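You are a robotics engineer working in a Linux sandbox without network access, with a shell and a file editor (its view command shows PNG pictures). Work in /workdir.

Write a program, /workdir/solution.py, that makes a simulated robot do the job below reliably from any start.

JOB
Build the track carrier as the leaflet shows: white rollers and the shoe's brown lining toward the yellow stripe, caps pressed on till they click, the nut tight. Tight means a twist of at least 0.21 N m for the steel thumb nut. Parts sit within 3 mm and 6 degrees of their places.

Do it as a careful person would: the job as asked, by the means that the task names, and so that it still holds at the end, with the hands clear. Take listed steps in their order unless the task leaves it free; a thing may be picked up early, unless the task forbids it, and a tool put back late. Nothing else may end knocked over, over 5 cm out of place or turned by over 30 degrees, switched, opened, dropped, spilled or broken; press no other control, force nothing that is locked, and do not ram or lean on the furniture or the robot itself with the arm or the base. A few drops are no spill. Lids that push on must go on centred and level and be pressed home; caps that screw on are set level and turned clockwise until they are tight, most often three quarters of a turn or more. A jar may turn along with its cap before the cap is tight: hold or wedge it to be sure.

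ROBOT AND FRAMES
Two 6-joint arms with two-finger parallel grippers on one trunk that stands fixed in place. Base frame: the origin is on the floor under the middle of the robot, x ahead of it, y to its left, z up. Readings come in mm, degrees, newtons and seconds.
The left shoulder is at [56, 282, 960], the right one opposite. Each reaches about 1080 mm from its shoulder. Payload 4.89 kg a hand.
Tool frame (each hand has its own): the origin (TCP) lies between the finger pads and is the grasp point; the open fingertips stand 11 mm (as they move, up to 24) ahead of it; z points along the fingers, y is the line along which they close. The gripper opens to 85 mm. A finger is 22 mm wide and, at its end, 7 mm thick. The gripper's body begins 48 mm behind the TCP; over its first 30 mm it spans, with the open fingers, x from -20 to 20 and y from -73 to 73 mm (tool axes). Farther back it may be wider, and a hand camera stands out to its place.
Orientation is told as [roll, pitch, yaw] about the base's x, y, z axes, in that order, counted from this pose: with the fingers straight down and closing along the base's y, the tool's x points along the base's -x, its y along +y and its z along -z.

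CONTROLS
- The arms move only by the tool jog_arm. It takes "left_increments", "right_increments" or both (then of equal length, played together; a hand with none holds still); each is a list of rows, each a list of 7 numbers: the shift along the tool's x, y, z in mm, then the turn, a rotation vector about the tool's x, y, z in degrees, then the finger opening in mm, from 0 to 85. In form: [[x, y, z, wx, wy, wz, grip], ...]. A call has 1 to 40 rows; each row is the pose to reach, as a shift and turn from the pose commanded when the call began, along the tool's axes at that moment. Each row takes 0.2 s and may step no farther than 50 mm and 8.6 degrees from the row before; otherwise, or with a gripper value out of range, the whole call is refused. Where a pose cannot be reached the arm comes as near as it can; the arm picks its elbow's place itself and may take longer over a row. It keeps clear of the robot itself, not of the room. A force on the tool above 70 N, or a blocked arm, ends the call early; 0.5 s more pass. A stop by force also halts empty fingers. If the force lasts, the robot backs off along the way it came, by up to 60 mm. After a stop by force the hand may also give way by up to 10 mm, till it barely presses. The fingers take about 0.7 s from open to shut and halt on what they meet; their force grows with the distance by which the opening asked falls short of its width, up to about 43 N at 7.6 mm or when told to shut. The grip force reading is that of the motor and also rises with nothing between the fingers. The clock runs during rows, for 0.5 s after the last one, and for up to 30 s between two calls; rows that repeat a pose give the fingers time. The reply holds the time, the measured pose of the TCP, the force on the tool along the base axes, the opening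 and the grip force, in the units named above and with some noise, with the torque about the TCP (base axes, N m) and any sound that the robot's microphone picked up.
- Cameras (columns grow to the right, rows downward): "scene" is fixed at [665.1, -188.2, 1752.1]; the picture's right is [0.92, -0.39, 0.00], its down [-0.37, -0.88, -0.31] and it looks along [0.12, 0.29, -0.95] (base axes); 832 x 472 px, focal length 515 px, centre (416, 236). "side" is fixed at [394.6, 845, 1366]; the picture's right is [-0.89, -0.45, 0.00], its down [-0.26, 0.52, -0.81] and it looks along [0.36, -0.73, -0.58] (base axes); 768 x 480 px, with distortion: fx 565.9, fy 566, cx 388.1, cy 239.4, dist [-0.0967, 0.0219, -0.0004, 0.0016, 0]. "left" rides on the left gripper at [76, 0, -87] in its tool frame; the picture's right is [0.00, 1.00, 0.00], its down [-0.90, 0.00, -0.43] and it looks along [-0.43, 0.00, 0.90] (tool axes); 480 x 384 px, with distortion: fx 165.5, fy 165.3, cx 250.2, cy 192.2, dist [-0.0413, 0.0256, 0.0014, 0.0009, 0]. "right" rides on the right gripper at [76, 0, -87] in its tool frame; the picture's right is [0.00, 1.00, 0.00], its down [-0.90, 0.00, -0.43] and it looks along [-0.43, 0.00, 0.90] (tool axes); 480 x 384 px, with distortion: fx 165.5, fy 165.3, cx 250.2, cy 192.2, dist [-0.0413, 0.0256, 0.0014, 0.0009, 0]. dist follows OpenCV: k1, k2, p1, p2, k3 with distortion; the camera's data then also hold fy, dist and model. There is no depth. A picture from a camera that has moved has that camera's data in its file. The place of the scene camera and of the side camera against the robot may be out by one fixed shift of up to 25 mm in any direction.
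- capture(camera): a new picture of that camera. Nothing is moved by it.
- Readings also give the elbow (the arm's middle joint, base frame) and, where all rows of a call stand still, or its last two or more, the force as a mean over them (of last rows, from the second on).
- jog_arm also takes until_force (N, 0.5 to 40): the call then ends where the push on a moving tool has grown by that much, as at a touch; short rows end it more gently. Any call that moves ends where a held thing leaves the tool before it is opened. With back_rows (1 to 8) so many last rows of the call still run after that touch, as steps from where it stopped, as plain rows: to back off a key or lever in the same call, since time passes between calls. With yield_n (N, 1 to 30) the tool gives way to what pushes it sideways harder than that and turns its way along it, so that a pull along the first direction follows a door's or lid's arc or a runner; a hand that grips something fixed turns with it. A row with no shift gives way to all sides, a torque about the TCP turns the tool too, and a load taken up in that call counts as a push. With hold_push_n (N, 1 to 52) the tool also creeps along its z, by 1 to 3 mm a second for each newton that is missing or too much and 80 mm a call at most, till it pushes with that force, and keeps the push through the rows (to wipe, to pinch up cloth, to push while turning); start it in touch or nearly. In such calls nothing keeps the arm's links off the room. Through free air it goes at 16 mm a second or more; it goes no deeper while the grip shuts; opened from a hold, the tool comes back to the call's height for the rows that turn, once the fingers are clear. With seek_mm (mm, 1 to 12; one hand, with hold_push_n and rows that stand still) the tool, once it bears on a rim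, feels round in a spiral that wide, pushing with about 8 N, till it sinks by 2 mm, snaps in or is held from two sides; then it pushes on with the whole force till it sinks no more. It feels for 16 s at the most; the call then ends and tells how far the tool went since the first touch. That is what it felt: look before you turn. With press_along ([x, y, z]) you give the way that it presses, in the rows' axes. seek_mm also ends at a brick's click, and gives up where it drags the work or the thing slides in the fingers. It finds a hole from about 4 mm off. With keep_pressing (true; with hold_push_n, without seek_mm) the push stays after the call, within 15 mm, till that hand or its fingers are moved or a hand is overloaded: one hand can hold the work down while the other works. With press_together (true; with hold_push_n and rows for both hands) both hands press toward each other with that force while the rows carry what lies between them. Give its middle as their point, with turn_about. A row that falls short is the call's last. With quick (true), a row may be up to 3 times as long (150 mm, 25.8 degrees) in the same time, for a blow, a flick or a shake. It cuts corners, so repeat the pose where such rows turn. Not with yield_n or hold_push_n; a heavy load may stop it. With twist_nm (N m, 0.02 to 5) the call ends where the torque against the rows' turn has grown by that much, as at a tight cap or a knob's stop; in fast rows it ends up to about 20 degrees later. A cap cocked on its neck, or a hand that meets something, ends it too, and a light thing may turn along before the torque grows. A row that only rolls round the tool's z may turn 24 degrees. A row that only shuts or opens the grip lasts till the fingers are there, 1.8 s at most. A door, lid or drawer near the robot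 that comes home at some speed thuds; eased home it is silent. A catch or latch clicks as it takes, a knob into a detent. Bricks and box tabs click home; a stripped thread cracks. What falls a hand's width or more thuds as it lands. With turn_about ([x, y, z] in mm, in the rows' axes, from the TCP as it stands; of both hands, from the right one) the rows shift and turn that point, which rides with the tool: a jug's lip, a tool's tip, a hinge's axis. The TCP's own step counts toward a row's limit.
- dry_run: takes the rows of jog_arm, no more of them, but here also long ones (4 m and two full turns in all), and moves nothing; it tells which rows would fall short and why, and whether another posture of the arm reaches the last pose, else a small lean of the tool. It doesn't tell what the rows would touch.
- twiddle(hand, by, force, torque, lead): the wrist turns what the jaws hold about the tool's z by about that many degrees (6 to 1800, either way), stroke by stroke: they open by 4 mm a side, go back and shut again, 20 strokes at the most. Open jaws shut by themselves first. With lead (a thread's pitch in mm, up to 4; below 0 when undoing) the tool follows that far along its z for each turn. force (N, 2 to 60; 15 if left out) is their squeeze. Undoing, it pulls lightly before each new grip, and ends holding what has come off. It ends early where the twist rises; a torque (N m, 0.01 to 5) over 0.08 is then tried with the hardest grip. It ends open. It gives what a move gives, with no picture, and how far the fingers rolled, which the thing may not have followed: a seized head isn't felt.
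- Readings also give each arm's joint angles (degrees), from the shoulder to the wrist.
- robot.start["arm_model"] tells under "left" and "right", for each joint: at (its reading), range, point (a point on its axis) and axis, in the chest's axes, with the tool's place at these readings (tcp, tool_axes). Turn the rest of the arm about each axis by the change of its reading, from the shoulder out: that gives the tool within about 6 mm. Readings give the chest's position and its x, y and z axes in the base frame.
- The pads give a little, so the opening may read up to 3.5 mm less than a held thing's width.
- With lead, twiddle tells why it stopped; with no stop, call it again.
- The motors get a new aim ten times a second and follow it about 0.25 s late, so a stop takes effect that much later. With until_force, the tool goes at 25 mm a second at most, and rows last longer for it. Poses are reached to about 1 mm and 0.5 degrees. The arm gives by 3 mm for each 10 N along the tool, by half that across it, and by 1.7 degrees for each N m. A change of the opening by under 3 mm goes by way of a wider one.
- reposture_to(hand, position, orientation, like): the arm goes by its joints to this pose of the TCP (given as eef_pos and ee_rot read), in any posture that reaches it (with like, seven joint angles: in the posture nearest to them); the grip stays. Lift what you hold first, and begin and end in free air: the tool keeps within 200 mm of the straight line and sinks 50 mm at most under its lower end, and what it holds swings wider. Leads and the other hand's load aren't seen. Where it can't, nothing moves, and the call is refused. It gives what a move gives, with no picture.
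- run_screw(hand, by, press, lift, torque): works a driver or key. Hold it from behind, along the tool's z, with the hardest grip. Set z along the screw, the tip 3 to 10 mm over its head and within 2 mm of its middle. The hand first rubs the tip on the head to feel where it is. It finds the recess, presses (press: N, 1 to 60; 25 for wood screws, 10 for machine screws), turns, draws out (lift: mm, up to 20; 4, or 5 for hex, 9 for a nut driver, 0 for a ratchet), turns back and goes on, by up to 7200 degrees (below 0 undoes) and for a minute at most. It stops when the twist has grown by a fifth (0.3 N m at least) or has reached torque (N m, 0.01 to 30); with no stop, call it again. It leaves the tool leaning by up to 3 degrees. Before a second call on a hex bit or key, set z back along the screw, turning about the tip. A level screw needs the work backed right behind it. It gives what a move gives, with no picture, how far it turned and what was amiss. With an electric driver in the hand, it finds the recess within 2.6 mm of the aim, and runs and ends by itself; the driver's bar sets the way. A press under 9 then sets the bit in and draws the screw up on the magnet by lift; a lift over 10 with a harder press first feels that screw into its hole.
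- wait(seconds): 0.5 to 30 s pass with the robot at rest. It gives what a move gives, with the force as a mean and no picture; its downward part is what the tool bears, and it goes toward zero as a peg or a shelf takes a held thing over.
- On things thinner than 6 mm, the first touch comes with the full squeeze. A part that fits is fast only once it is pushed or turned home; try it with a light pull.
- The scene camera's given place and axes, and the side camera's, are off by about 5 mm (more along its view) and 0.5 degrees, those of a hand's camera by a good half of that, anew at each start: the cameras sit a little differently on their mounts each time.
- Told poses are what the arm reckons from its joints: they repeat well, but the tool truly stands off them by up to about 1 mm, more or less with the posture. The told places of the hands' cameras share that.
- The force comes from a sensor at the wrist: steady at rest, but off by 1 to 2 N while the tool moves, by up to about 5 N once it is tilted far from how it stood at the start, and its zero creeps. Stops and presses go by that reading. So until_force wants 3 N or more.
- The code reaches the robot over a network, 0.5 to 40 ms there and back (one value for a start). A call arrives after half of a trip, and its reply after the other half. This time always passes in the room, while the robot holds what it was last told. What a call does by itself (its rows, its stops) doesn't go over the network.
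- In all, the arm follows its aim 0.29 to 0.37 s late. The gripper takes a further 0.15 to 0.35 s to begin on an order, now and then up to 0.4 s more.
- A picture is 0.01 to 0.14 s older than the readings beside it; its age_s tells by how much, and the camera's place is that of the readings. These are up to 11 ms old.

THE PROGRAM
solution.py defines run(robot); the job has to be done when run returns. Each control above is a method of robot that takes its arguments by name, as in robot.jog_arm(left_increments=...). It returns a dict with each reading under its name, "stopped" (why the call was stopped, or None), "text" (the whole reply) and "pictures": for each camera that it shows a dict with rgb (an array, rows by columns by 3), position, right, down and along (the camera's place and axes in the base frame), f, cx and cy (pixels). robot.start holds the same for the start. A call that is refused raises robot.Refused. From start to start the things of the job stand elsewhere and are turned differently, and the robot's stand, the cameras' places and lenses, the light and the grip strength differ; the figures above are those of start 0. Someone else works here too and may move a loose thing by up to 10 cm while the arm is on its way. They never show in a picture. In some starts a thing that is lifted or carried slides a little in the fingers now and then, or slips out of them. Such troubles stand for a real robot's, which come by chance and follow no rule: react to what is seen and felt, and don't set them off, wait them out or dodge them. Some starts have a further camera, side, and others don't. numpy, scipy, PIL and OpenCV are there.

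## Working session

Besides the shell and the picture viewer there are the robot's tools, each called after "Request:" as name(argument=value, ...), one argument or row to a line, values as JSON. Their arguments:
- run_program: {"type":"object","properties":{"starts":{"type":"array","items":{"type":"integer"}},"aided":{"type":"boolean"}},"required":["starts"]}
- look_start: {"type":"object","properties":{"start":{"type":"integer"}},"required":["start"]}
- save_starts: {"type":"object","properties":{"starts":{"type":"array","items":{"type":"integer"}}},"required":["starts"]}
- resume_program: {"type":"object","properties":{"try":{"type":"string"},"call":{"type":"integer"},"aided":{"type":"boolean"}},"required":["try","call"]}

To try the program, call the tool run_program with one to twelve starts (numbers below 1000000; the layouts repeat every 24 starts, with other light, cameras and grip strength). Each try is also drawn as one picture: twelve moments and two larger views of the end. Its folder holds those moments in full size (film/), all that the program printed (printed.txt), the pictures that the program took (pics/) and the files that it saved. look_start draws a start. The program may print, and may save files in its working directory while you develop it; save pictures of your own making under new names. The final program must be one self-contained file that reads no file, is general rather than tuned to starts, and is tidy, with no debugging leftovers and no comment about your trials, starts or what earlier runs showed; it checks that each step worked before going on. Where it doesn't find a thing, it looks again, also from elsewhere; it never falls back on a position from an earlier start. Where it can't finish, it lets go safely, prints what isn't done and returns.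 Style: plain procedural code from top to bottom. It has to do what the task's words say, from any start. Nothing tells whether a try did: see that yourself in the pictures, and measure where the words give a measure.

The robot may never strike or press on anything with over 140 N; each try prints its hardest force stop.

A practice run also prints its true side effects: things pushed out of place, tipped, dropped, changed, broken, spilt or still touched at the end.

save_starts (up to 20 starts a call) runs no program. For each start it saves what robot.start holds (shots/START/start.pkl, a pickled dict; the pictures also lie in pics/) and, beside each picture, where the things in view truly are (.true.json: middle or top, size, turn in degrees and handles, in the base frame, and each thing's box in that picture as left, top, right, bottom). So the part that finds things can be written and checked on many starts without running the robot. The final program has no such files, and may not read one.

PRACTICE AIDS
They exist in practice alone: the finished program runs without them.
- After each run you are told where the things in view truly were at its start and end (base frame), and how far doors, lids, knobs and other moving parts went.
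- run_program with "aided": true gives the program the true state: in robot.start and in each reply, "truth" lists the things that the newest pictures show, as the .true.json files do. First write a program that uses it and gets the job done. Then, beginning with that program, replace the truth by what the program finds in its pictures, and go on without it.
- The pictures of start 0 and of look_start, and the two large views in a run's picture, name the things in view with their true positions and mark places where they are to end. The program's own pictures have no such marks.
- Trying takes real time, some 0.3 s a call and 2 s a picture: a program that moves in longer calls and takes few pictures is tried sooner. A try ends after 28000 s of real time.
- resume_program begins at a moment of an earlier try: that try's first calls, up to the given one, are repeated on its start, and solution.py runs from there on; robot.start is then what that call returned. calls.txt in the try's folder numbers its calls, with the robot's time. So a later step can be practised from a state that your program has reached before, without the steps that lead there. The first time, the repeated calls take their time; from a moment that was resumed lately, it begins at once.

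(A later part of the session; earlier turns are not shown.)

```bash
cd /workdir/dev; cat p1_motion.py p6_handling.py
```

```text
"""Builds the track carrier: rollers, caps, springs, shoe and thumb nut, in the leaflet's order.

Lengths are in mm and angles in degrees, in the base frame unless said otherwise.
A hand's pose is [x, y, z, yaw, lean, roll]; a lean above zero lowers the camera's side.
"""
import itertools

import cv2
import numpy as np
from scipy import ndimage
from scipy.optimize import least_squares
from scipy.spatial.transform import Rotation

UP = np.array([0.0, 0.0, 1.0])
FINGERS_DOWN = np.diag([-1.0, 1.0, -1.0])
SHOULDER = {"left": np.array([60.0, 420.0, 960.0]), "right": np.array([60.0, -420.0, 960.0])}
WRIST_OFFSET = {"left": 134.0, "right": -134.0}
PARKED = {"left": (640.0, 450.0, 990.0, 0.0, 0.0, 0.0), "right": (620.0, -520.0, 990.0, 0.0, 0.0, 0.0)}
CAMERA_AXES = Rotation.from_euler("zy", [90.0, -25.55], degrees=True).as_matrix()
CAMERA_PLACE = np.array([76.0, 0.0, -86.5])
BENCH = 740.0
TRAVEL = 850.0
OPEN = 85.0

state = {}


# ---------------------------------------------------------------- geometry

def unit(v):
    return v / np.maximum(np.linalg.norm(v, axis=-1, keepdims=True), 1e-9)


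def turn(axis, degrees):
    return Rotation.from_rotvec(np.asarray(axis, float) * degrees, degrees=True).as_matrix()


def wrap(degrees):
    return (degrees + 180.0) % 360.0 - 180.0


def bearing(v):
    return float(np.degrees(np.arctan2(v[1], v[0])))


def level(yaw):
    return np.array([np.cos(np.radians(yaw)), np.sin(np.radians(yaw)), 0.0])


def tool_axes(yaw, lean=0.0, roll=0.0):
    return Rotation.from_euler("xyz", [roll, -lean, yaw], degrees=True).as_matrix() @ FINGERS_DOWN


def fingertip(opening):
    """How far the fingertips stand ahead of the TCP."""
    return float(np.interp(opening, [0, 17, 28, 40, 50, 60, 72, 85], [24.2, 24.4, 23.9, 22.8, 21.3, 19.2, 15.9, 11.0]))


def heading(hand, point):
    """The way the arm points when its wrist is over this point."""
    d = np.asarray(point[:2], float) - SHOULDER[hand][:2]
    return bearing(d) + float(np.degrees(np.arcsin(WRIST_OFFSET[hand] / max(np.linalg.norm(d), 200.0))))


def reachable(hand, pose, stretch=805.0):
    """Whether the arm takes this pose clear of its joints' ends, with its wrist well above the bench."""
    axes = tool_axes(*pose[3:])
    wrist = np.asarray(pose[:3]) - 242.0 * axes[:, 2]
    way = heading(hand, wrist)
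    across = level(way + 90.0)
    link = unit(np.cross(axes[:, 2], across))
    forearm_end = wrist - 100.0 * link
    span = forearm_end - SHOULDER[hand]
    span -= across * (span @ across)
    last_joint = np.degrees(np.arctan2(np.cross(-axes[:, 0], link) @ axes[:, 2], -axes[:, 0] @ link))
    return bool(np.linalg.norm(span) < stretch and abs(axes[:, 2] @ across) < 0.87 and abs(last_joint) < 160.0
                and abs(pose[3] - way) < 170.0 and min(wrist[2], forearm_end[2]) > BENCH + 125.0)


def shifted(pose, by):
    return np.asarray(pose, float) + [*by, 0.0, 0.0, 0.0]


def at_height(pose, z):
    return shifted(pose, (z - pose[2]) * UP)


def pulled_in(hand, pose):
    """The pose, moved toward the shoulder as far as reaching it takes."""
    inward = -level(bearing(pose[:3] - SHOULDER[hand]))
    poses = (shifted(pose, distance * inward) for distance in range(0, 300, 6))
    return next((nearer for nearer in poses if reachable(hand, nearer)), pose)


# ---------------------------------------------------------------- motion

def act(name, **arguments):
    reply = getattr(state["robot"], name)(**arguments)
    if "left_eef_pos" in reply:
        state["reply"] = reply
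    state["clicks"] += any(line.startswith("heard") and ("snap" in line or "click" in line) for line in reply["text"].splitlines())
    return reply


def reading(hand, name):
    return np.array(state["reply"][hand + "_" + name], float)


def measured(hand):
    roll, pitch, yaw = reading(hand, "ee_rot")
    known = state[hand].get("pose", np.zeros(6))[3]
    return np.array([*reading(hand, "eef_pos"), known + wrap(yaw - known), -pitch, roll])


def rows_to(hand, poses, grip):
    start = state[hand]["pose"]
    axes = tool_axes(*start[3:])
    return [[float(v) for v in (*(axes.T @ (pose[:3] - start[:3])),
                                *Rotation.from_matrix(axes.T @ tool_axes(*pose[3:])).as_rotvec(degrees=True), grip)]
            for pose in poses]


def move(hand, *goals, grip=None, step=40.0, hold=0, **options):
    """Moves through the goals in straight lines. Returns why it was stopped, or None."""
    arm = state[hand]
    if grip is not None:
        arm["grip"] = float(grip)
    poses, last = [], arm["pose"]
    for goal in goals or [last]:
        goal = np.array(goal, float)
        count = int(max(1, np.ceil(np.linalg.norm((goal - last)[:3]) / step), np.ceil(np.abs(goal - last)[3:].sum() / 8.3)))
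        poses += [last + (goal - last) * (i + 1) / count for i in range(count)]
        last = goal
    poses += [last] * hold
    while poses:
        count = sum(1 for _ in itertools.takewhile(lambda p: np.abs(p - arm["pose"])[3:].sum() < 170.0, poses[:40]))
        batch, poses = poses[:count], poses[count:]
        reply = act("jog_arm", **{hand + "_increments": rows_to(hand, batch, arm["grip"])}, **options)
        arm["pose"] = batch[-1]
        trouble = reply["stopped"] or ("out of reach" if "out of reach" in reply["text"] else None)
        if trouble or options.get("hold_push_n"):
            arm["pose"] = measured(hand)
            return trouble
    return None


def glide(hand, *goals, grip=None):
    """A move through free air. Where the hand then stands shows how far the arm's aim has drifted, as after a press."""
    stopped = move(hand, *goals, grip=grip)
    drift = measured(hand) - state[hand]["pose"]
    state[hand]["pose"] = state[hand]["pose"] + drift * (1.0 if np.linalg.norm(drift[:3]) > 2.0 else 0.35)
    return stopped


def travel(hand, goal, grip=None):
    """Rises, goes over everything on the bench, and comes down to the goal. Returns why it was stopped, or None."""
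    start, goal = state[hand]["pose"], np.array(goal, float)
    first, last = (at_height(pose, max(pose[2], TRAVEL)) for pose in (start, goal))
    count = int(max(1, np.ceil(np.linalg.norm((last - first)[:3]) / 38), np.ceil(np.abs(last - first)[3:].sum() / 8.2)))
    way = [pulled_in(hand, first + (last - first) * share) for share in np.linspace(0.0, 1.0, count + 1)]
    return glide(hand, *way, goal, grip=grip)


def rise(hand):
    pose = state[hand]["pose"]
    return glide(hand, pulled_in(hand, at_height(pose, max(pose[2], TRAVEL))))


def park(hand):
    if np.abs(state[hand]["pose"] - PARKED[hand]).max() > 5.0:
        rise(hand)
        travel(hand, PARKED[hand], grip=OPEN)


def make_room_for(hand):
    park("right" if hand == "left" else "left")


# ---------------------------------------------------------------- handling the parts

# How far above its seat a part may stop and be on its pin all the same; caps and the nut go home later.
SLACK = {"grooved roller": 8.0, "white roller": 8.0, "cap": 4.0, "spring": 8.0, "shoe": 8.0, "nut": 9.6}
THREAD_PITCH = 1.25
SNUG, TIGHT = 0.25, 0.27


def holding(grasp):
    return abs(reading(grasp["hand"], "opening") - PARTS[grasp["kind"]]["width"]) < 2.6


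def let_go(hand, opening):
    move(hand, grip=opening, hold=1)
    rise(hand)


def told_error(view):
    """How far the tool's place in the pictures lies from the place that the arm reads."""
    return view["tcp"] - view["pose"][:3]


def reach_down(hand, pose, opening):
    """Comes down from above with open fingers, feeling its way over the last stretch. Tells whether it got there."""
    stopped = travel(hand, shifted(pose, 26.0 * UP), grip=opening) or move(hand, pose, step=5.0, until_force=6.0)
    if stopped and np.linalg.norm((measured(hand) - pose)[:3]) > 2.5:
        rise(hand)
        return False
    return True


def pick_up(part, grasp, exactly):
    """Takes the part and lifts it. Where it matters exactly how it is held, a last look comes first."""
    hand, (yaw, lean) = grasp["hand"], grasp["pose"][3:5]
    make_room_for(hand)
    place = part["place"]
    if exactly:
        view = view_of(hand, place, yaw, lean, lean=lean, grip=grasp["opening"])
        again = fit_part(part["kind"], [view], place, part["axes"], [3, 3, 0, 0, 0, 2 * (part["kind"] == "shoe")])
        if again["match"] < 0.3 or np.linalg.norm(again["place"] - place) > 4.0:
            return False
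        place = again["place"] - told_error(view)
    if not reach_down(hand, pose_holding(place, grasp["offset"], yaw, lean), grasp["opening"]):
        return False
    move(hand, grip=0.0)
    if not holding(grasp):
        let_go(hand, max(grasp["opening"], min(OPEN, reading(hand, "opening") + 8.0)))
        return False
    grasp["offset"][[0, 2]] = ((place - reading(hand, "eef_pos")) @ tool_axes(yaw, lean))[[0, 2]]
    forget(place)
    rise(hand)
    return True


def put_down(grasp):
    """Sets the held part down at the grasp's place on the bench. Tells whether it was still in the hand there."""
    hand = grasp["hand"]
    pose = pose_holding(grasp["place"] + grasp["height"] * UP, grasp["offset"], grasp["put_yaw"], grasp["put_lean"])
    if holding(grasp):
        travel(hand, shifted(pose, 14.0 * UP))
    arrived = holding(grasp)
    if arrived:
        move(hand, shifted(pose, -1.0 * UP), step=2.5, until_force=4.0)
        remember(grasp["kind"], grasp["place"] + 8.0 * UP)
    let_go(hand, PARTS[grasp["kind"]]["width"] + 12.0)
    return arrived


def set_aside(grasp):
    """Puts a part that could not go on back on the bench."""
    cost, grasp["put_yaw"], grasp["place"] = way_onto_bench(grasp, free_places(grasp["kind"]), heights())
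    if not np.isfinite(cost):
        grasp["put_yaw"] = grasp["pose"][3]
        grasp["place"] = grasp["pose"][:3] + tool_axes(*grasp["pose"][3:]) @ grasp["offset"] - grasp["height"] * UP
    return put_down(grasp)


def pull_deck():
    """Draws the deck a little nearer by its stud. Tells whether a hand could get at it."""
    plan = plan_pulling()
    if plan is None:
        return False
    hand, pose, shift = plan
    make_room_for(hand)
    if reach_down(hand, pose, 24.0):
        move(hand, grip=0.0)
        move(hand, shifted(pose, shift), step=4.0, until_force=20.0)
        let_go(hand, 24.0)
    return look_at_deck(STUD, heading("left", pose)) is not None


def press(newtons, rows, *goals, **options):
    """Presses straight down with the left hand."""
    down = [float(v) for v in tool_axes(*state["left"]["pose"][3:]).T @ -UP]
    return move("left", *goals, hold=rows, hold_push_n=newtons, press_along=down, **options)


def slid_down(grasp, view):
    """How far the held part has slid down between the fingers, as this view shows it."""
    place = view["tcp"] + view["axes"] @ grasp["offset"]
    axes = turn(UP, view["pose"][3] + 180.0 * np.round(grasp["part_yaw"] / 180.0))
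    fits = [fit_part(grasp["kind"], [view], place - drop * UP, axes, [0.1, 0.1, 3, 0, 0, 0]) for drop in (0.0, 4.0, 8.0)]
    slid = place[2] - max(fits, key=lambda fit: fit["match"])["place"][2]
    return slid if slid > 3.0 else 0.0


def line_up(grasp, spot):
    """Looks at the deck and at the held part. Returns the pose that seats the part on its pin, or None."""
    kind, lean = grasp["kind"], grasp["put_lean"]
    for _ in range(3):
        if not holding(grasp):
            return None
        view = view_of("left", on_deck(STUD), grasp["put_yaw"], lean + 10.0, lean=lean, height=TRAVEL)
        moved = follow_deck(view)
        if moved is None or not holding(grasp):
            return None
        if moved > 4.0 or kind == "shoe":
            cost, grasp["put_yaw"] = way_onto_deck(grasp, spot, heights(pin=spot))
            if cost >= BLOCKED:
                return None
        if moved <= 4.0:
            point = on_deck(spot, SEAT[kind] + PARTS[kind]["height"] / 2 + slid_down(grasp, view)) - told_error(view)
            return pose_holding(point, grasp["offset"], grasp["put_yaw"], lean)
    return None


def slide_on(grasp, seated, spot):
    """Lowers the part onto its pin, feeling for it where it bears on a rim. Tells whether it went all the way."""
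    kind, clicks = grasp["kind"], state["clicks"]
    pin_top = shifted(seated, (PIN_HEIGHT[spot] - SEAT[kind]) * UP)

    def above_seat():
        return reading("left", "eef_pos")[2] - seated[2]

    def home():
        return above_seat() < SLACK[kind] or state["clicks"] > clicks

    travel("left", shifted(pin_top, 8.0 * UP))
    if not holding(grasp):
        return False
    way = [shifted(pin_top, 4.0 * UP), shifted(seated, -5.0 * UP)]
    for _ in range(3):
        if not move("left", *way, step=2.5, until_force=7.0) or not holding(grasp):
            return False
        stuck_at = above_seat()
        if not home():
            press(8.0, 4)
        if not home() and above_seat() > stuck_at - 2.0:
            press(8.0, 3, seek_mm=3.0)
        if home():
            return True
        way = [at_height(state["left"]["pose"], seated[2] - 5.0)]
    return False


def put_on(grasp, spot):
    """Puts the held part on its pin, pressing a cap till it clicks. Tells whether it is known to be back on the bench instead."""
    kind, clicks = grasp["kind"], state["clicks"]
    for _ in range(2):
        seated = line_up(grasp, spot)
        if seated is None:
            break
        if slide_on(grasp, seated, spot):
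            for newtons in (16.0, 21.0) if kind == "cap" else ():
                if state["clicks"] == clicks:
                    press(newtons, 6)
            let_go("left", PARTS[kind]["width"] + 9.0)
            return False
        rise("left")
    return holding(grasp) and set_aside(grasp)


def look_at_deck(spot, yaw):
    """A slanting view of a pin with the deck's pose brought up to date, from other sides if need be; or None."""
    for off in (0.0, 50.0, -50.0):
        view = view_of("left", on_deck(np.array(spot) * 0.75), yaw + off, 28.0, height=TRAVEL, grip=OPEN)
        if follow_deck(view) is not None:
            return view
    return None


def height_on_pin(kind, spot, view):
    """How far above its seat a part of this kind shows on this pin; infinite where there is none."""
    if view is None:
        return np.inf
    seat, axes = on_deck(spot, SEAT[kind] + PARTS[kind]["height"] / 2), deck_frame(state["deck"])[1]
    fits = [fit_part(kind, [view], seat + lift * UP, axes, [0.1, 0.1, 2, 0, 0, 0]) for lift in (0.0, 4.0, 8.0)]
    part = max(fits, key=lambda fit: fit["match"])
    there = max(colour_share(fit, view) for fit in fits) > 0.4 if kind in ("cap", "spring") else part["match"] > 0.33
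    return part["place"][2] - seat[2] if there else np.inf


def press_cap_home(grasp, spot, view):
    """Presses a cap that lies on its axle with the shut fingertips. Tells whether it bore the push."""
    lean = grasp["put_lean"]
    top = on_deck(spot, SEAT["cap"] + PARTS["cap"]["height"]) - told_error(view)
    pose = pose_holding(top, [9.0 * np.sign(lean), 0.0, fingertip(0.0)], grasp["put_yaw"], lean)
    travel("left", shifted(pose, 14.0 * UP), grip=0.0)
    move("left", shifted(pose, -3.0 * UP), step=2.5, until_force=7.0)
    press(24.0, 10)
    borne = reading("left", "ft_force")[2] > 18.0
    rise("left")
    return borne


def twist_borne():
    """Turns the nut on with the hardest grip, pressing so that the deck stays put. Returns the twist it bears, in N m."""
    zero, twists = reading("left", "wrist_torque")[2], []
    move("left", grip=0.0)
    press(10.0, 4)
    while len(twists) < 4 or (len(twists) < 8 and np.median(twists[-3:]) < TIGHT):
        press(10.0, 1, state["left"]["pose"] - [0.0, 0.0, 0.0, 3.0, 0.0, 0.0])
        twists.append(reading("left", "wrist_torque")[2] - zero)
    return np.median(twists[-3:])


def tighten_nut(grasp, view):
    """Runs the nut down the stud and tightens it. Tells whether it then bears the twist asked for."""
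    point = on_deck(STUD, SEAT["nut"] + PARTS["nut"]["height"] / 2 + 4.0) - told_error(view)
    pose = pose_holding(point, grasp["offset"] * [0, 0, 1], heading("left", point), 0.0)
    if not reach_down("left", pose, grasp["opening"]):
        return False
    move("left", grip=PARTS["nut"]["width"] - 4.0)
    tight = False
    if holding(grasp):
        for _ in range(4):
            reply = act("twiddle", hand="left", by=1080.0, force=15.0, torque=SNUG, lead=THREAD_PITCH)
            state["left"].update(pose=measured("left"), grip=float(reading("left", "opening")))
            if reply["stopped"]:
                break
            move("left", at_height(state["left"]["pose"], pose[2]))
        tight = twist_borne() > TIGHT
    let_go("left", grasp["opening"])
    return tight


def make_fast(grasp, spot, clicks):
    """Looks whether the part is on its pin, finishes what a cap or the nut still needs, and looks whether it sits."""
    kind, fast = grasp["kind"], grasp["kind"] not in ONE_WAY_UP or state["clicks"] > clicks
    for off in (0.0, 40.0, -40.0, 0.0):
        view = look_at_deck(spot, grasp["put_yaw"] + off)
        height = height_on_pin(kind, spot, view)
        if fast and height < (11.0 if kind == "spring" else 3.0):
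            return True
        if kind in ONE_WAY_UP and height < 14.0:
            fast = press_cap_home(grasp, spot, view) if kind == "cap" else tighten_nut(grasp, view)
    return False


def within_reach(kind, spot):
    """Whether the left hand can get over this pin, leaning as far as this kind of part allows."""
    point = on_deck(spot, TRAVEL - PLATE_TOP)
    return reachable("left", [*point, heading("left", point), max(mounting_leans(kind)) * 0.8, 0.0], stretch=800.0)


def fit_on(kind, spot):
    """One step of the leaflet: finds a part, brings it within reach and upright, and puts it on."""
    for _ in range(12):
        if not within_reach(kind, spot):
            if not pull_deck():
                return False
            continue
        part = find(kind)
        if part is None:
            return False
        grasp, clicks = plan_mounting(part, spot), state["clicks"]
        if grasp is None:
            grasp = plan_moving(part)
            if grasp is None:
                return False
            if pick_up(part, grasp, exactly=False) and not put_down(grasp):
                survey()
        elif pick_up(part, grasp, exactly=True) and not put_on(grasp, spot):
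            if make_fast(grasp, spot, clicks):
                return True
            survey()
    return False


def run(robot):
    state.update(robot=robot, reply=robot.start, deck=None, loose=[], done=[], surveys=0, clicks=0,
                 covered=np.full(MAP.shape[:2], 2))
    for hand in SHOULDER:
        state[hand] = {"grip": OPEN, "mount": np.zeros(6)}
        state[hand]["pose"] = measured(hand)
    measure_camera("left")
    measure_camera("right")
    if any(survey() and measure_deck() for _ in range(3)):
        for kind, spot in STEPS:
            if not fit_on(kind, spot):
                break
            state["done"].append((kind, spot))
    park("left")
    park("right")
    for kind, spot in STEPS[len(state["done"]):]:
        print("Not done:", kind, "at", spot)
```

```bash
cd /workdir/dev; cat p4_finding.py p5_planning.py
```

```text
# ---------------------------------------------------------------- the map of the bench

CELL = 2.5
MAP_CORNER = np.array([500.0, -500.0])
MAP = np.stack(np.meshgrid(np.arange(500.0, 1180.0, CELL), np.arange(-500.0, 760.0, CELL), indexing="ij"), -1)
# What each part looks like from above: rings (colour, from radius, to radius, how much of the ring has that colour).
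PATTERNS = {
    "grooved roller": [("orange", 8, 11, 1.0), ("orange", 16, 20, 0.0), ("plain", 15, 18, 1.0)],
    "white roller": [("white", 11, 14, 1.0), ("white", 11, 14, 1.0), ("white", 0, 7, 0.0), ("plain", 0, 9, 1.0)],
    "cap": [("crimson", 0, 7, 1.0), ("crimson", 20, 24, 0.0)],
    "spring": [("green", 0, 8, 1.0), ("green", 24, 28, 0.0)],
    "shoe": [("black", 0, 12, 1.0), ("black", 38, 50, 0.2), ("black", 60, 68, 0.0)],
    "nut": [("grey", 6, 11, 1.0), ("grey", 19, 24, 0.0), ("grey", 19, 24, 0.0), ("white", 0, 11, 0.0)],
}


def cell_of(points):
    index = np.rint((np.asarray(points)[..., :2] - MAP_CORNER) / CELL).astype(int)
    return tuple(np.moveaxis(np.clip(index, 0, np.array(MAP.shape[:2]) - 1), -1, 0))


def named_colours(rgb):
    light = rgb.mean(-1)
    red, green, blue = np.moveaxis(rgb / (3 * light[..., None] + 1.0), -1, 0)
    warmth = red - blue
    hue = (green - blue) / np.maximum(warmth, 0.01)
    neutral = (np.abs(warmth + 0.01) < 0.055) & (np.abs(green - 0.333) < 0.025)
    return {"bench": (np.abs(warmth + 0.12) < 0.06) & (np.abs(green - 0.33) < 0.025) & (light > 55) & (light < 215),
            "orange": (warmth > 0.1) & (hue > 0.0) & (hue < 0.36), "crimson": (warmth > 0.16) & (hue < 0.0),
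            "green": (green > 0.38) & (red < 0.31), "plain": (red < 0.44) & (green < 0.39), "black": light < 58,
            "white": neutral & (light > 150), "grey": neutral & (light > 50) & (light < 145)}


def from_above(view, z):
    """The cells of the map that the picture shows well, and their colours if it is laid onto the map at this height."""
    eye = camera(view)[0]
    seen = np.linalg.norm(MAP - eye[:2], axis=-1) < 1.35 * (eye[2] - z)
    points = np.column_stack([MAP[seen], np.full(seen.sum(), z)])
    pixels = np.zeros(MAP.shape)
    pixels[seen] = project(view, points)
    seen[seen] = in_sight(view, points)
    return seen, named_colours(sample(cv2.GaussianBlur(view["rgb"], (0, 0), 0.7), pixels))


def colour_share(part, view):
    """For a cap or a spring: how much of it shows its colour in this view."""
    body = np.vstack([circle(None, 3.0, -share * PARTS[part["kind"]]["height"], 8)[1] for share in (0.15, 0.3)])
    colours = named_colours(sample(view["rgb"], project(view, part["place"] + body @ part["axes"].T)))
    return float(colours[PATTERNS[part["kind"]][0][0]].mean())


def look(hand):
    """Takes a picture, and keeps count of how often in a row each cell has shown something other than bare bench."""
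    view = picture_from(hand)
    seen, colours = from_above(view, BENCH)
    state["covered"][seen] = np.where(colours["bench"][seen], 0, state["covered"][seen] + 1)
    return view


def bare_bench():
    return ndimage.binary_opening(state["covered"] < 2, np.ones((2, 2)))


def backdrop():
    """How far each cell lies inside what stands at the back of the bench, such as the leaflet; zero elsewhere."""
    covered = ndimage.binary_opening(~bare_bench(), np.ones((6, 6)))
    labels, _ = ndimage.label(covered & (MAP[..., 0] > 945.0))
    return np.isin(labels, labels[-4][labels[-4] > 0]) * ndimage.distance_transform_edt(covered) * CELL


def work_area():
    """The cells of the bench, in front of what stands at its back."""
    cells = np.argwhere(ndimage.binary_opening(bare_bench(), np.ones((16, 16))))[:, ::-1].astype(np.int32)
    area = np.zeros(MAP.shape[:2], np.uint8)
    if len(cells):
        cv2.fillConvexPoly(area, cv2.convexHull(cells), 1)
    return ndimage.binary_erosion((area > 0) & (backdrop() == 0), iterations=3)


def likeness(kind, colours):
    """How much the surroundings of each cell look like a part of this kind, from 0 to 1."""
    score = np.ones(MAP.shape[:2], np.float32)
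    for colour, inner, outer, share in PATTERNS[kind]:
        steps = np.arange(-int(outer / CELL), int(outer / CELL) + 1) * CELL
        distance = np.hypot(*np.meshgrid(steps, steps))
        ring = ((distance >= inner) & (distance <= outer)).astype(np.float32)
        found = cv2.filter2D(colours[colour].astype(np.float32), -1, ring / ring.sum())
        score *= np.minimum(found / share, 1.0) if share else 1.0 - found
    return score


def spot_parts(views, kinds):
    """The places that look like parts in these views, the likeliest first."""
    maps = [from_above(view, BENCH + 15.0) for view in views]
    count = sum(ndimage.minimum_filter(seen, 9).astype(float) for seen, _ in maps)
    area = work_area()
    found = []
    for kind in kinds:
        total = sum(ndimage.maximum_filter(likeness(kind, colours) * seen, 5) * ndimage.minimum_filter(seen, 9)
                    for seen, colours in maps)
        score = ndimage.gaussian_filter(total / np.maximum(count, 1.0), 1.2)
        peaks = (score == ndimage.maximum_filter(score, 15 if kind != "shoe" else 41)) & (score > 0.15) & area
        found += [{"kind": kind, "place": np.array([*place, BENCH + 8.0]), "likeness": float(value)}
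                  for place, value in zip(MAP[peaks], score[peaks])]
    return sorted(found, key=lambda thing: -thing["likeness"])


# ---------------------------------------------------------------- room for the hand

SEAT = {"grooved roller": 2.8, "white roller": 2.8, "cap": 19.3, "spring": 0.0, "shoe": 24.0, "nut": 38.0}
STEPS = ([("grooved roller", spot) for spot in FAR_AXLES] + [("white roller", spot) for spot in STRIPE_AXLES]
         + [("cap", spot) for spot in FAR_AXLES + STRIPE_AXLES] + [("spring", spot) for spot in GUIDE_PINS]
         + [("shoe", STUD), ("nut", STUD)])


def deck_cells():
    """The map's cells in the deck's frame."""
    place, axes = deck_frame(state["deck"])
    return (MAP - place[:2]) @ axes[:2, :2]


def over_plate(point, margin=0.0):
    place, axes = deck_frame(state["deck"])
    return bool((np.abs((point - place) @ axes)[:2] < np.add(PLATE, margin)).all())


def heights(part=None, pin=None):
    """How high things stand on the map, leaving out a part or a pin: widened by a little, and by more."""
    covered = ~bare_bench()
    tops = BENCH + 8.0 * covered + np.minimum(1.75 * backdrop(), 270.0)
    own = np.zeros_like(covered)
    if part is not None:
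        local = np.abs((MAP - part["place"][:2]) @ turn(UP, bearing(part["axes"][:, 0]))[:2, :2])
        own = ((local < [57.0, 23.0]).all(-1) if part["kind"] == "shoe"
               else np.linalg.norm(local, axis=-1) < np.hypot(PARTS[part["kind"]]["width"] / 2, 9.0) + 2.0)
        tops[own] = np.minimum(tops[own], foot(part))
    for thing in state["loose"]:
        if thing["likeness"] > 0.35 and (part is None or np.linalg.norm((thing["place"] - part["place"])[:2]) > 15.0):
            radius = 58.0 if thing["kind"] == "shoe" else PARTS[thing["kind"]]["width"] / 2 + 3.0
            near = covered & (np.linalg.norm(MAP - thing["place"][:2], axis=-1) < radius) & ~own
            tops[near] = np.maximum(tops[near], BENCH + 8.0 + PARTS[thing["kind"]]["height"])
    if state["deck"] is not None:
        cells = deck_cells()
        blocks = [((np.abs(cells) < PLATE).all(-1), 0.0)]
        blocks += [(np.linalg.norm(cells - spot, axis=-1) < 6.0, height) for spot, height in PIN_HEIGHT.items() if spot != pin]
        blocks += [((np.abs(cells - [0.0, -2.0]) < [52.0, 16.0]).all(-1) if kind == "shoe"
                    else np.linalg.norm(cells - spot, axis=-1) < PARTS[kind]["width"] / 2, SEAT[kind] + PARTS[kind]["height"])
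                   for kind, spot in state["done"]]
        for block, height in blocks:
            tops[block] = np.maximum(tops[block], PLATE_TOP + height)
    return [ndimage.maximum_filter(tops, size) for size in (3, 7)]


def foot(part):
    return part["place"][2] - underside(part["kind"], part["axes"][:, 2])


def hand_points(width, opening):
    """Points on the fingers as they close from this opening to this width, on the gripper's body and on its camera."""
    fingers = [(x, side * (opening / 2 + out), fingertip(width) - back) for x in (-11, -4, 4, 11) for side in (-1, 1)
               for back, out in ((0, 1), (0, 7), (9, 11), (20, 17), (36, 30))]
    links = [(x, y, -48.0) for x in (-20, 20) for y in np.linspace(-73, 73, 15)]
    body = [(45 * np.cos(a), 45 * np.sin(a), z) for a in np.linspace(0, 2 * np.pi, 24) for z in (-78, -100, -125, -150, -180)]
    lens = [(x, y, z) for x, z in ((60, -66), (78, -72), (98, -84), (100, -110)) for y in (-24, -12, 0, 12, 24)]
    return np.array(fingers + links + body + lens, float)


def intrusions(pose, points, maps):
    """How deep the hand would stand in things, on each of the maps; below zero it is clear."""
    points = points @ tool_axes(*pose[3:]).T + pose[:3]
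    return [float(np.max(tops[cell_of(points)] - points[:, 2])) for tops in maps]


# ---------------------------------------------------------------- looking round

# Each place for a look over the bench is (x, y, lean).
SURVEY = {"right": [(700, -290, 0), (840, -310, 0), (950, -290, 20), (950, -40, 20), (840, -70, 0), (700, -40, 0)],
          "left": [(700, 470, 0), (840, 500, 0), (950, 470, 20), (950, 210, 20), (840, 180, 0), (700, 210, 0)]}


def view_of(hand, point, yaw, outward=0.0, sideways=0.0, lean=None, height=832.0, grip=None):
    """Takes a picture of a point along a ray that slopes outward and sideways by these angles."""
    make_room_for(hand)
    for slope in range(0, 31, 5) if lean is None else [lean]:
        offset = tool_axes(yaw, slope) @ CAMERA_PLACE
        ray = np.tan(np.radians(max(outward, slope))) * level(yaw) + np.tan(np.radians(sideways)) * level(yaw + 90) - UP
        pose = np.array([*(point - ray * (height + offset[2] - point[2]) - offset), yaw, slope, 0.0])
        if reachable(hand, pose):
            break
    pose, maps, points = pulled_in(hand, pose), heights(), hand_points(0.0, OPEN)
    while intrusions(pose, points, maps)[1] > -2.0 and pose[2] < 950.0:
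        pose = pulled_in(hand, shifted(pose, 8.0 * UP))
    travel(hand, pose, grip)
    return look(hand)


def measure_camera(hand):
    """Measures how the hand's camera sits, over another background if the pads do not show well."""
    make_room_for(hand)
    for x, y, lean in SURVEY[hand]:
        views = []
        for opening in (30.0, OPEN):
            move(hand, pulled_in(hand, np.array([x, y, 930.0, 0.0, lean, 0.0])), grip=opening, hold=4)
            views.append(picture_from(hand))
        if mount_from_fingers(hand, views) > 0.45:
            return


def survey():
    """Looks over the whole bench, each time from other places, and notes the deck and what may be parts."""
    dx, dy, yaw = [(0, 0, 0), (-50, 60, 20), (-20, -60, -20)][state["surveys"] % 3]
    state["surveys"] += 1
    views = []
    for hand in ("right", "left"):
        make_room_for(hand)
        for x, y, lean in SURVEY[hand]:
            travel(hand, pulled_in(hand, np.array([x + dx, y + dy, 930.0, yaw, lean, 0.0])), grip=OPEN)
            views.append(look(hand))
    deck, match = spot_deck(views)
    if match > 0.4:
        state["deck"] = deck
    state["loose"] = off_the_deck(spot_parts(views, list(PARTS)))
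    return match > 0.4


def off_the_deck(things):
    """Marks down the things that may just be the deck's own pins, or parts that are on them already."""
    for thing in things if state["deck"] is not None else []:
        taken = [spot for kind, spot in state["done"] if kind == thing["kind"]] + list(PIN_HEIGHT) * (thing["kind"] == "nut")
        if any(np.linalg.norm((on_deck(spot) - thing["place"])[:2]) < 32.0 for spot in taken):
            thing["likeness"] *= 0.33
    return things


def measure_deck():
    """Looks at the deck from all round, which gives its pose and the left camera's exact place."""
    middle = on_deck(STUD)
    views = [view_of("left", middle, heading("left", middle) + yaw, outward, lean=lean, height=845.0, grip=opening)
             for yaw, outward, lean, opening in ((-130, 20, None, OPEN), (-60, 20, None, 30.0), (0, 40, 25.0, 30.0),
                                                 (60, 20, None, OPEN), (130, 20, None, OPEN))]
    return follow_deck(views[-1]) is not None and mount_from_deck("left", views) > 0.5


def follow_deck(view):
    """Brings the deck's pose up to date from a view of it. Returns how far it has moved, or None if it is not seen."""
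    deck, match = fit_outlines([(view, deck_outlines, deck_frame)], state["deck"], [5, 5, 0, 3], (5, 3, 1.5))
    if match < 0.5:
        deck, match = max([(deck, match), spot_deck([view])], key=lambda found: found[1])
    if match < 0.33:
        return None
    moved = np.linalg.norm((deck - state["deck"])[:2]) + 1.5 * abs(wrap(deck[3] - state["deck"][3]))
    state["deck"] = deck
    return moved


def supports_at(point):
    """The heights of the surfaces on which a part at this point may stand."""
    ring = bare_bench()[cell_of(point + circle(None, 27.0, 0.0, 36)[1])].mean()
    supports = [BENCH] * bool(ring > 0.15) + [BENCH + 8.0] * bool(ring < 0.8)
    if over_plate(point, 5.0):
        supports = supports[:-1] + [PLATE_TOP]
        supports += [PLATE_TOP + SEAT[kind] + PARTS[kind]["height"] for kind, spot in state["done"] if kind not in ("cap", "spring")
                     and np.linalg.norm((point - on_deck(spot))[:2]) < (55.0 if kind == "shoe" else 24.0)]
    return supports


def forget(point):
    state["loose"] = [thing for thing in state["loose"] if np.linalg.norm((thing["place"] - point)[:2]) > 18.0]


def remember(kind, point):
    forget(point)
    state["loose"].append({"kind": kind, "place": np.array(point), "likeness": 1.1})


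def examine(thing):
    """Looks at a thing from three sides. Returns the part with its pose, or None if it is no such part or is gone."""
    kind, point = thing["kind"], thing["place"]
    spans = {hand: np.linalg.norm((point - SHOULDER[hand])[:2]) for hand in SHOULDER}
    hand = "left" if spans["left"] < max(spans["right"], 950.0) else "right"
    yaw = heading(hand, point)
    state["loose"] = [other for other in state["loose"] if other is not thing]
    views = [view_of(hand, point, yaw, 0.0, 40.0, grip=OPEN)]
    near = [(seen["likeness"] - np.linalg.norm(seen["place"] - point) / 300.0, seen["place"])
            for seen in off_the_deck(spot_parts(views, [kind]))]
    score, nearest = max(near, key=lambda seen: seen[0], default=(0.0, point))
    point = nearest if score > 0.25 else point
    views += [view_of(hand, point, yaw, outward, sideways) for outward, sideways in ((33.0, 0.0), (0.0, -40.0))]
    near = [seen for seen in spot_parts(views, [kind]) if np.linalg.norm((seen["place"] - point)[:2]) < 25.0]
    if not near:
        return None
    part = recognise(kind, views, near[0]["place"], supports_at(near[0]["place"]))
    mounted = any(np.linalg.norm((on_deck(spot) - part["place"])[:2]) < 8.0 for other, spot in state["done"] if other == kind)
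    if part["match"] < 0.36 or mounted:
        return None
    remember(kind, part["place"])
    return part


def find(kind):
    """Finds a loose part of this kind, first any that lies on the deck. Where it finds none, it looks over the bench again."""
    for least in (0.4, 0.25, 0.15, 0.15):
        for _ in range(5):
            things = [thing for thing in state["loose"] if thing["kind"] == kind and thing["likeness"] > least]
            if not things:
                break
            part = examine(max(things, key=lambda thing: thing["likeness"] * (1 + over_plate(thing["place"], 20.0))))
            if part is not None:
                return part
        survey()
    return None


# ---------------------------------------------------------------- choosing a grasp
# A grasp holds the hand, its pose when it takes the part, the part's place in the tool's frame (offset),
# and the yaw and lean with which the part is to be put on or down.

LEANS = (-56.0, 32.0)
PAD_ABOVE_FOOT = {"grooved roller": 2.0, "white roller": 2.0, "cap": 1.8, "spring": 7.0, "shoe": 2.0, "nut": 3.0}
BLOCKED = 100.0


def slant(part, yaw):
    """The lean that would set the tool along the part's axis."""
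    axis = part["axes"][:, 2]
    angle = np.degrees(np.arctan2(-axis @ level(yaw), axis[2]))
    return float(angle) if part["kind"] in ONE_WAY_UP else float(wrap(2 * angle) / 2)


def pad_depth(kind, lean):
    """How far the pads' lowest corner lies below the TCP."""
    return 11.0 * abs(np.sin(np.radians(lean))) + fingertip(PARTS[kind]["width"]) * np.cos(np.radians(lean))


def place_in_hand(kind, lean, part_slant, rise_above_pads, put_lean):
    """Where the pads get most of a part: its offset, the length that they hold, and its height when let go."""
    model, xs = PARTS[kind], np.arange(-12.0, 12.1, 0.5)
    sin, cos = np.sin(np.radians([lean, put_lean, lean - part_slant])), np.cos(np.radians([lean, put_lean, lean - part_slant]))
    zs = (pad_depth(kind, lean) - rise_above_pads - xs * sin[0]) / cos[0]
    along = np.arange(-model["height"] / 2, 3.0 if kind == "nut" else model["height"] / 2, 0.25)
    grip = np.clip((11.0 - np.abs(xs[:, None] + along * sin[2])) / 5.0, 0.0, 1.0)
    held = 0.25 * (grip * (zs[:, None] + along * cos[2] < fingertip(model["width"]) - 0.3)).sum(1)
    put_slant = np.radians(part_slant + put_lean - lean)
    resting = underside(kind, [np.sin(put_slant), 0.0, np.cos(put_slant)])
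    height = np.maximum(pad_depth(kind, put_lean) + 1.2 - xs * sin[1] - zs * cos[1], resting)
    best = np.argmax(held - 0.7 * (height - resting) - 0.1 * np.abs(xs))
    return np.array([xs[best], 0.0, zs[best]]), held[best], height[best]


def pose_holding(point, offset, yaw, lean):
    return np.array([*(point - tool_axes(yaw, lean) @ offset), yaw, lean, 0.0])


def pose_cost(hand, pose, points, maps):
    """How awkward a pose is; BLOCKED or more where the hand would meet something, infinite where it cannot get there."""
    if not (reachable(hand, pose) and reachable(hand, at_height(pose, TRAVEL))):
        return np.inf
    close, wide = intrusions(pose, points, maps)
    return ((BLOCKED + 10.0 * close) * (close > -0.2) + 1.5 * np.clip(wide + 0.5, 0.0, 8.0)
            + 3.0 * ((pose[3] - heading(hand, pose)) / 90.0) ** 2)


def yaws_for(hand, point, only=None, period=360.0):
    """The yaws that the wrist can take over a point: all of them, or those that repeat a given one."""
    way = heading(hand, point)
    yaws = way + np.arange(-150.0, 151.0, 12.0) if only is None else only + period * np.arange(-4, 5)
    return [yaw for yaw in yaws if abs(yaw - way) < 160.0]


def ways_to_take(hand, part, leans, put_leans, askew=(0.0,)):
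    """The grasps that this hand can make, each with its cost."""
    kind, width = part["kind"], PARTS[part["kind"]]["width"]
    flat, maps = min(tilt(part["axes"]), 180.0 - tilt(part["axes"])) < 1.0, heights(part)
    lengthwise = bearing(part["axes"][:, 0] if kind == "shoe" else part["axes"][:, 2])
    if flat and kind != "shoe":
        yaws = [(yaw, 0.0) for yaw in yaws_for(hand, part["place"])]
    else:
        yaws = [(yaw, abs(off)) for off in askew for yaw in yaws_for(hand, part["place"], lengthwise + off, 180.0)]
    lowest = foot(part) + (PAD_ABOVE_FOOT[kind] if tilt(part["axes"]) < 1.0 else 1.5)
    floors = [lowest] + [BENCH + 9.2] * bool(lowest < BENCH + 9.0)
    for (yaw, off), lean, floor in itertools.product(yaws, leans, floors):
        opening = min(OPEN, width + 11.0 + off * (0.8 if kind == "shoe" else 0.3))
        part_slant = slant(part, yaw)
        for put_lean, extra in put_leans(lean, part_slant):
            offset, held, height = place_in_hand(kind, lean, part_slant, part["place"][2] - floor, put_lean)
            if kind == "shoe":
                offset[1] = np.copysign(LINING / 2, part["axes"][:, 0] @ level(yaw))
            pose = pose_holding(part["place"], offset, yaw, lean)
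            cost = pose_cost(hand, pose, hand_points(width, opening), maps)
            if np.isfinite(cost) and held > 3.0:
                yield {"hand": hand, "kind": kind, "pose": pose, "offset": offset, "opening": opening, "height": height,
                       "put_lean": put_lean, "part_yaw": lengthwise - yaw,
                       "cost": cost + extra + 0.6 * off + 4.0 * max(0.0, 9.0 - held) + 0.05 * abs(lean)}


def way_onto_deck(grasp, spot, maps):
    """The cost and the yaw of the best pose in which this grasp puts the part on its pin."""
    kind, width = grasp["kind"], PARTS[grasp["kind"]]["width"]
    point = on_deck(spot, SEAT[kind] + PARTS[kind]["height"] / 2)
    only = state["deck"][3] - 180.0 * np.round(grasp["part_yaw"] / 180.0) if kind == "shoe" else None
    points = hand_points(width, width + 9.0)
    return min(((pose_cost("left", pose_holding(point, grasp["offset"], yaw, grasp["put_lean"]), points, maps), yaw)
                for yaw in yaws_for("left", point, only)), default=(np.inf, 0.0))


def mounting_leans(kind):
    return [0.0] if kind == "nut" else [0.0, 5.0, 10.0, 15.0, 20.0, 25.0, -10.0, -20.0]


def plan_mounting(part, spot):
    """The best grasp with which the left hand takes an upright part and puts it on its pin, or None."""
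    if tilt(part["axes"]) > 1.0:
        return None
    maps, best, onto = heights(pin=spot), None, {}
    for grasp in ways_to_take("left", part, mounting_leans(part["kind"]), lambda lean, _: [(lean, 0.25 * abs(lean))]):
        key = (grasp["put_lean"], *np.round(grasp["offset"]))
        onto[key] = onto.get(key) or way_onto_deck(grasp, spot, maps)
        grasp["cost"] += onto[key][0]
        grasp["put_yaw"] = onto[key][1]
        if grasp["cost"] < (best["cost"] if best else BLOCKED):
            best = grasp
    return best


def free_places(kind, part=None):
    """Clear places on the bench that the left hand reaches with its fingers straight down, each with its cost."""
    room = ndimage.distance_transform_edt(bare_bench() & work_area() & (heights(part)[0] < BENCH + 9.0)) * CELL
    need = 62.0 if kind == "shoe" else PARTS[kind]["width"] / 2 + 22.0
    span = np.linalg.norm(MAP - SHOULDER["left"][:2], axis=-1)
    merit = np.where((room > 0.8 * need) & (span < 880.0), np.minimum(room - need, 25.0) - np.maximum(span - 780.0, 0.0) / 8, -np.inf)
    places = []
    while np.isfinite(merit.max()) and len(places) < 16:
        cell = np.unravel_index(merit.argmax(), merit.shape)
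        places.append((np.array([*MAP[cell], BENCH]), 0.4 * (25.0 - merit[cell])))
        merit[np.linalg.norm(MAP - MAP[cell], axis=-1) < 70.0] = -np.inf
    return places


def way_onto_bench(grasp, places, maps):
    """The cost, the yaw and the place of the best pose in which this grasp puts the part down."""
    hand, width = grasp["hand"], PARTS[grasp["kind"]]["width"]
    points, ways = hand_points(width, width + 11.0), [(np.inf, 0.0, UP)]
    for place, cost in places:
        for yaw in yaws_for(hand, place)[::2]:
            pose = pose_holding(place + grasp["height"] * UP, grasp["offset"], yaw, grasp["put_lean"])
            reversed_shoe = grasp["kind"] == "shoe" and abs(wrap(yaw + grasp["part_yaw"] - state["deck"][3])) > 110.0
            ways.append((cost + pose_cost(hand, pose, points, maps) + 30.0 * reversed_shoe
                         + np.linalg.norm((place - grasp["pose"][:3])[:2]) / 60.0, yaw, place))
    return min(ways, key=lambda way: way[0])


def righting_leans(lean, part_slant):
    """The leans with which a part may be put down, each with a cost for what it leaves undone."""
    if abs(part_slant) > 135.0:
        wanted = [(lean - 90.0, 0.0), (lean + 90.0, 0.0)]
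    else:
        wanted = [(lean - part_slant, 0.0)]
    wanted += [(lean, 70.0)] * bool(abs(part_slant) > 80.0)
    within = [(float(np.clip(ideal, *LEANS)), ideal, cost) for ideal, cost in wanted]
    return [(put, cost + 0.7 * abs(put - ideal) + 0.05 * abs(put)) for put, ideal, cost in within if abs(put - ideal) < 14.0]


def plan_moving(part):
    """The best grasp with which either hand puts the part down at a clear place, turned upright or halfway there."""
    grasps = [grasp for hand in SHOULDER for grasp in ways_to_take(
        hand, part, np.arange(LEANS[0], LEANS[1] + 1.0, 8.0), righting_leans, (0.0, -12.0, 12.0, -25.0, 25.0))]
    places, maps, best = free_places(part["kind"], part), heights(part), None
    for hand in SHOULDER:
        tried = []
        for grasp in sorted((grasp for grasp in grasps if grasp["hand"] == hand), key=lambda grasp: grasp["cost"]):
            if len(tried) == 5 or (best and grasp["cost"] > best["cost"]):
                break
            if all(abs(grasp["put_lean"] - other) > 3.0 for other in tried):
                tried.append(grasp["put_lean"])
                cost, grasp["put_yaw"], grasp["place"] = way_onto_bench(grasp, places, maps)
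                grasp["cost"] += cost
                if grasp["cost"] < (best["cost"] if best else np.inf):
                    best = grasp
    return best


def plan_pulling():
    """A pose in which a hand grips the stud, and the shift that draws the deck over clear bench toward the left arm."""
    stud = on_deck(STUD, PIN_HEIGHT[STUD] - 5.0)
    inward = bearing(SHOULDER["left"] - stud)
    beside = ~(np.abs(deck_cells()) < np.add(PLATE, 10.0)).all(-1) & ~bare_bench()

    def in_the_way(shift):
        return np.sum(beside & (np.abs(deck_cells() - shift @ deck_frame(state["deck"])[1][:, :2]) < PLATE).all(-1))

    shift = min((30.0 * level(inward + off) for off in (0, 20, -20, 40, -40, 60, -60)), key=in_the_way)
    maps, points = heights(pin=STUD), hand_points(8.0, 24.0)
    poses = [(hand, pose_holding(stud, [0.0, 0.0, pad_depth("cap", lean) - 5.0], yaw, lean))
             for hand in SHOULDER for yaw in yaws_for(hand, stud) for lean in (0.0, 10.0, 20.0, 30.0)]
    cost, hand, pose = min(((pose_cost(hand, pose, points, maps) + 0.3 * pose[4], hand, pose) for hand, pose in poses
                            if reachable(hand, shifted(pose, shift))), key=lambda way: way[0], default=(np.inf, None, None))
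    return (hand, pose, shift) if cost < BLOCKED else None
```

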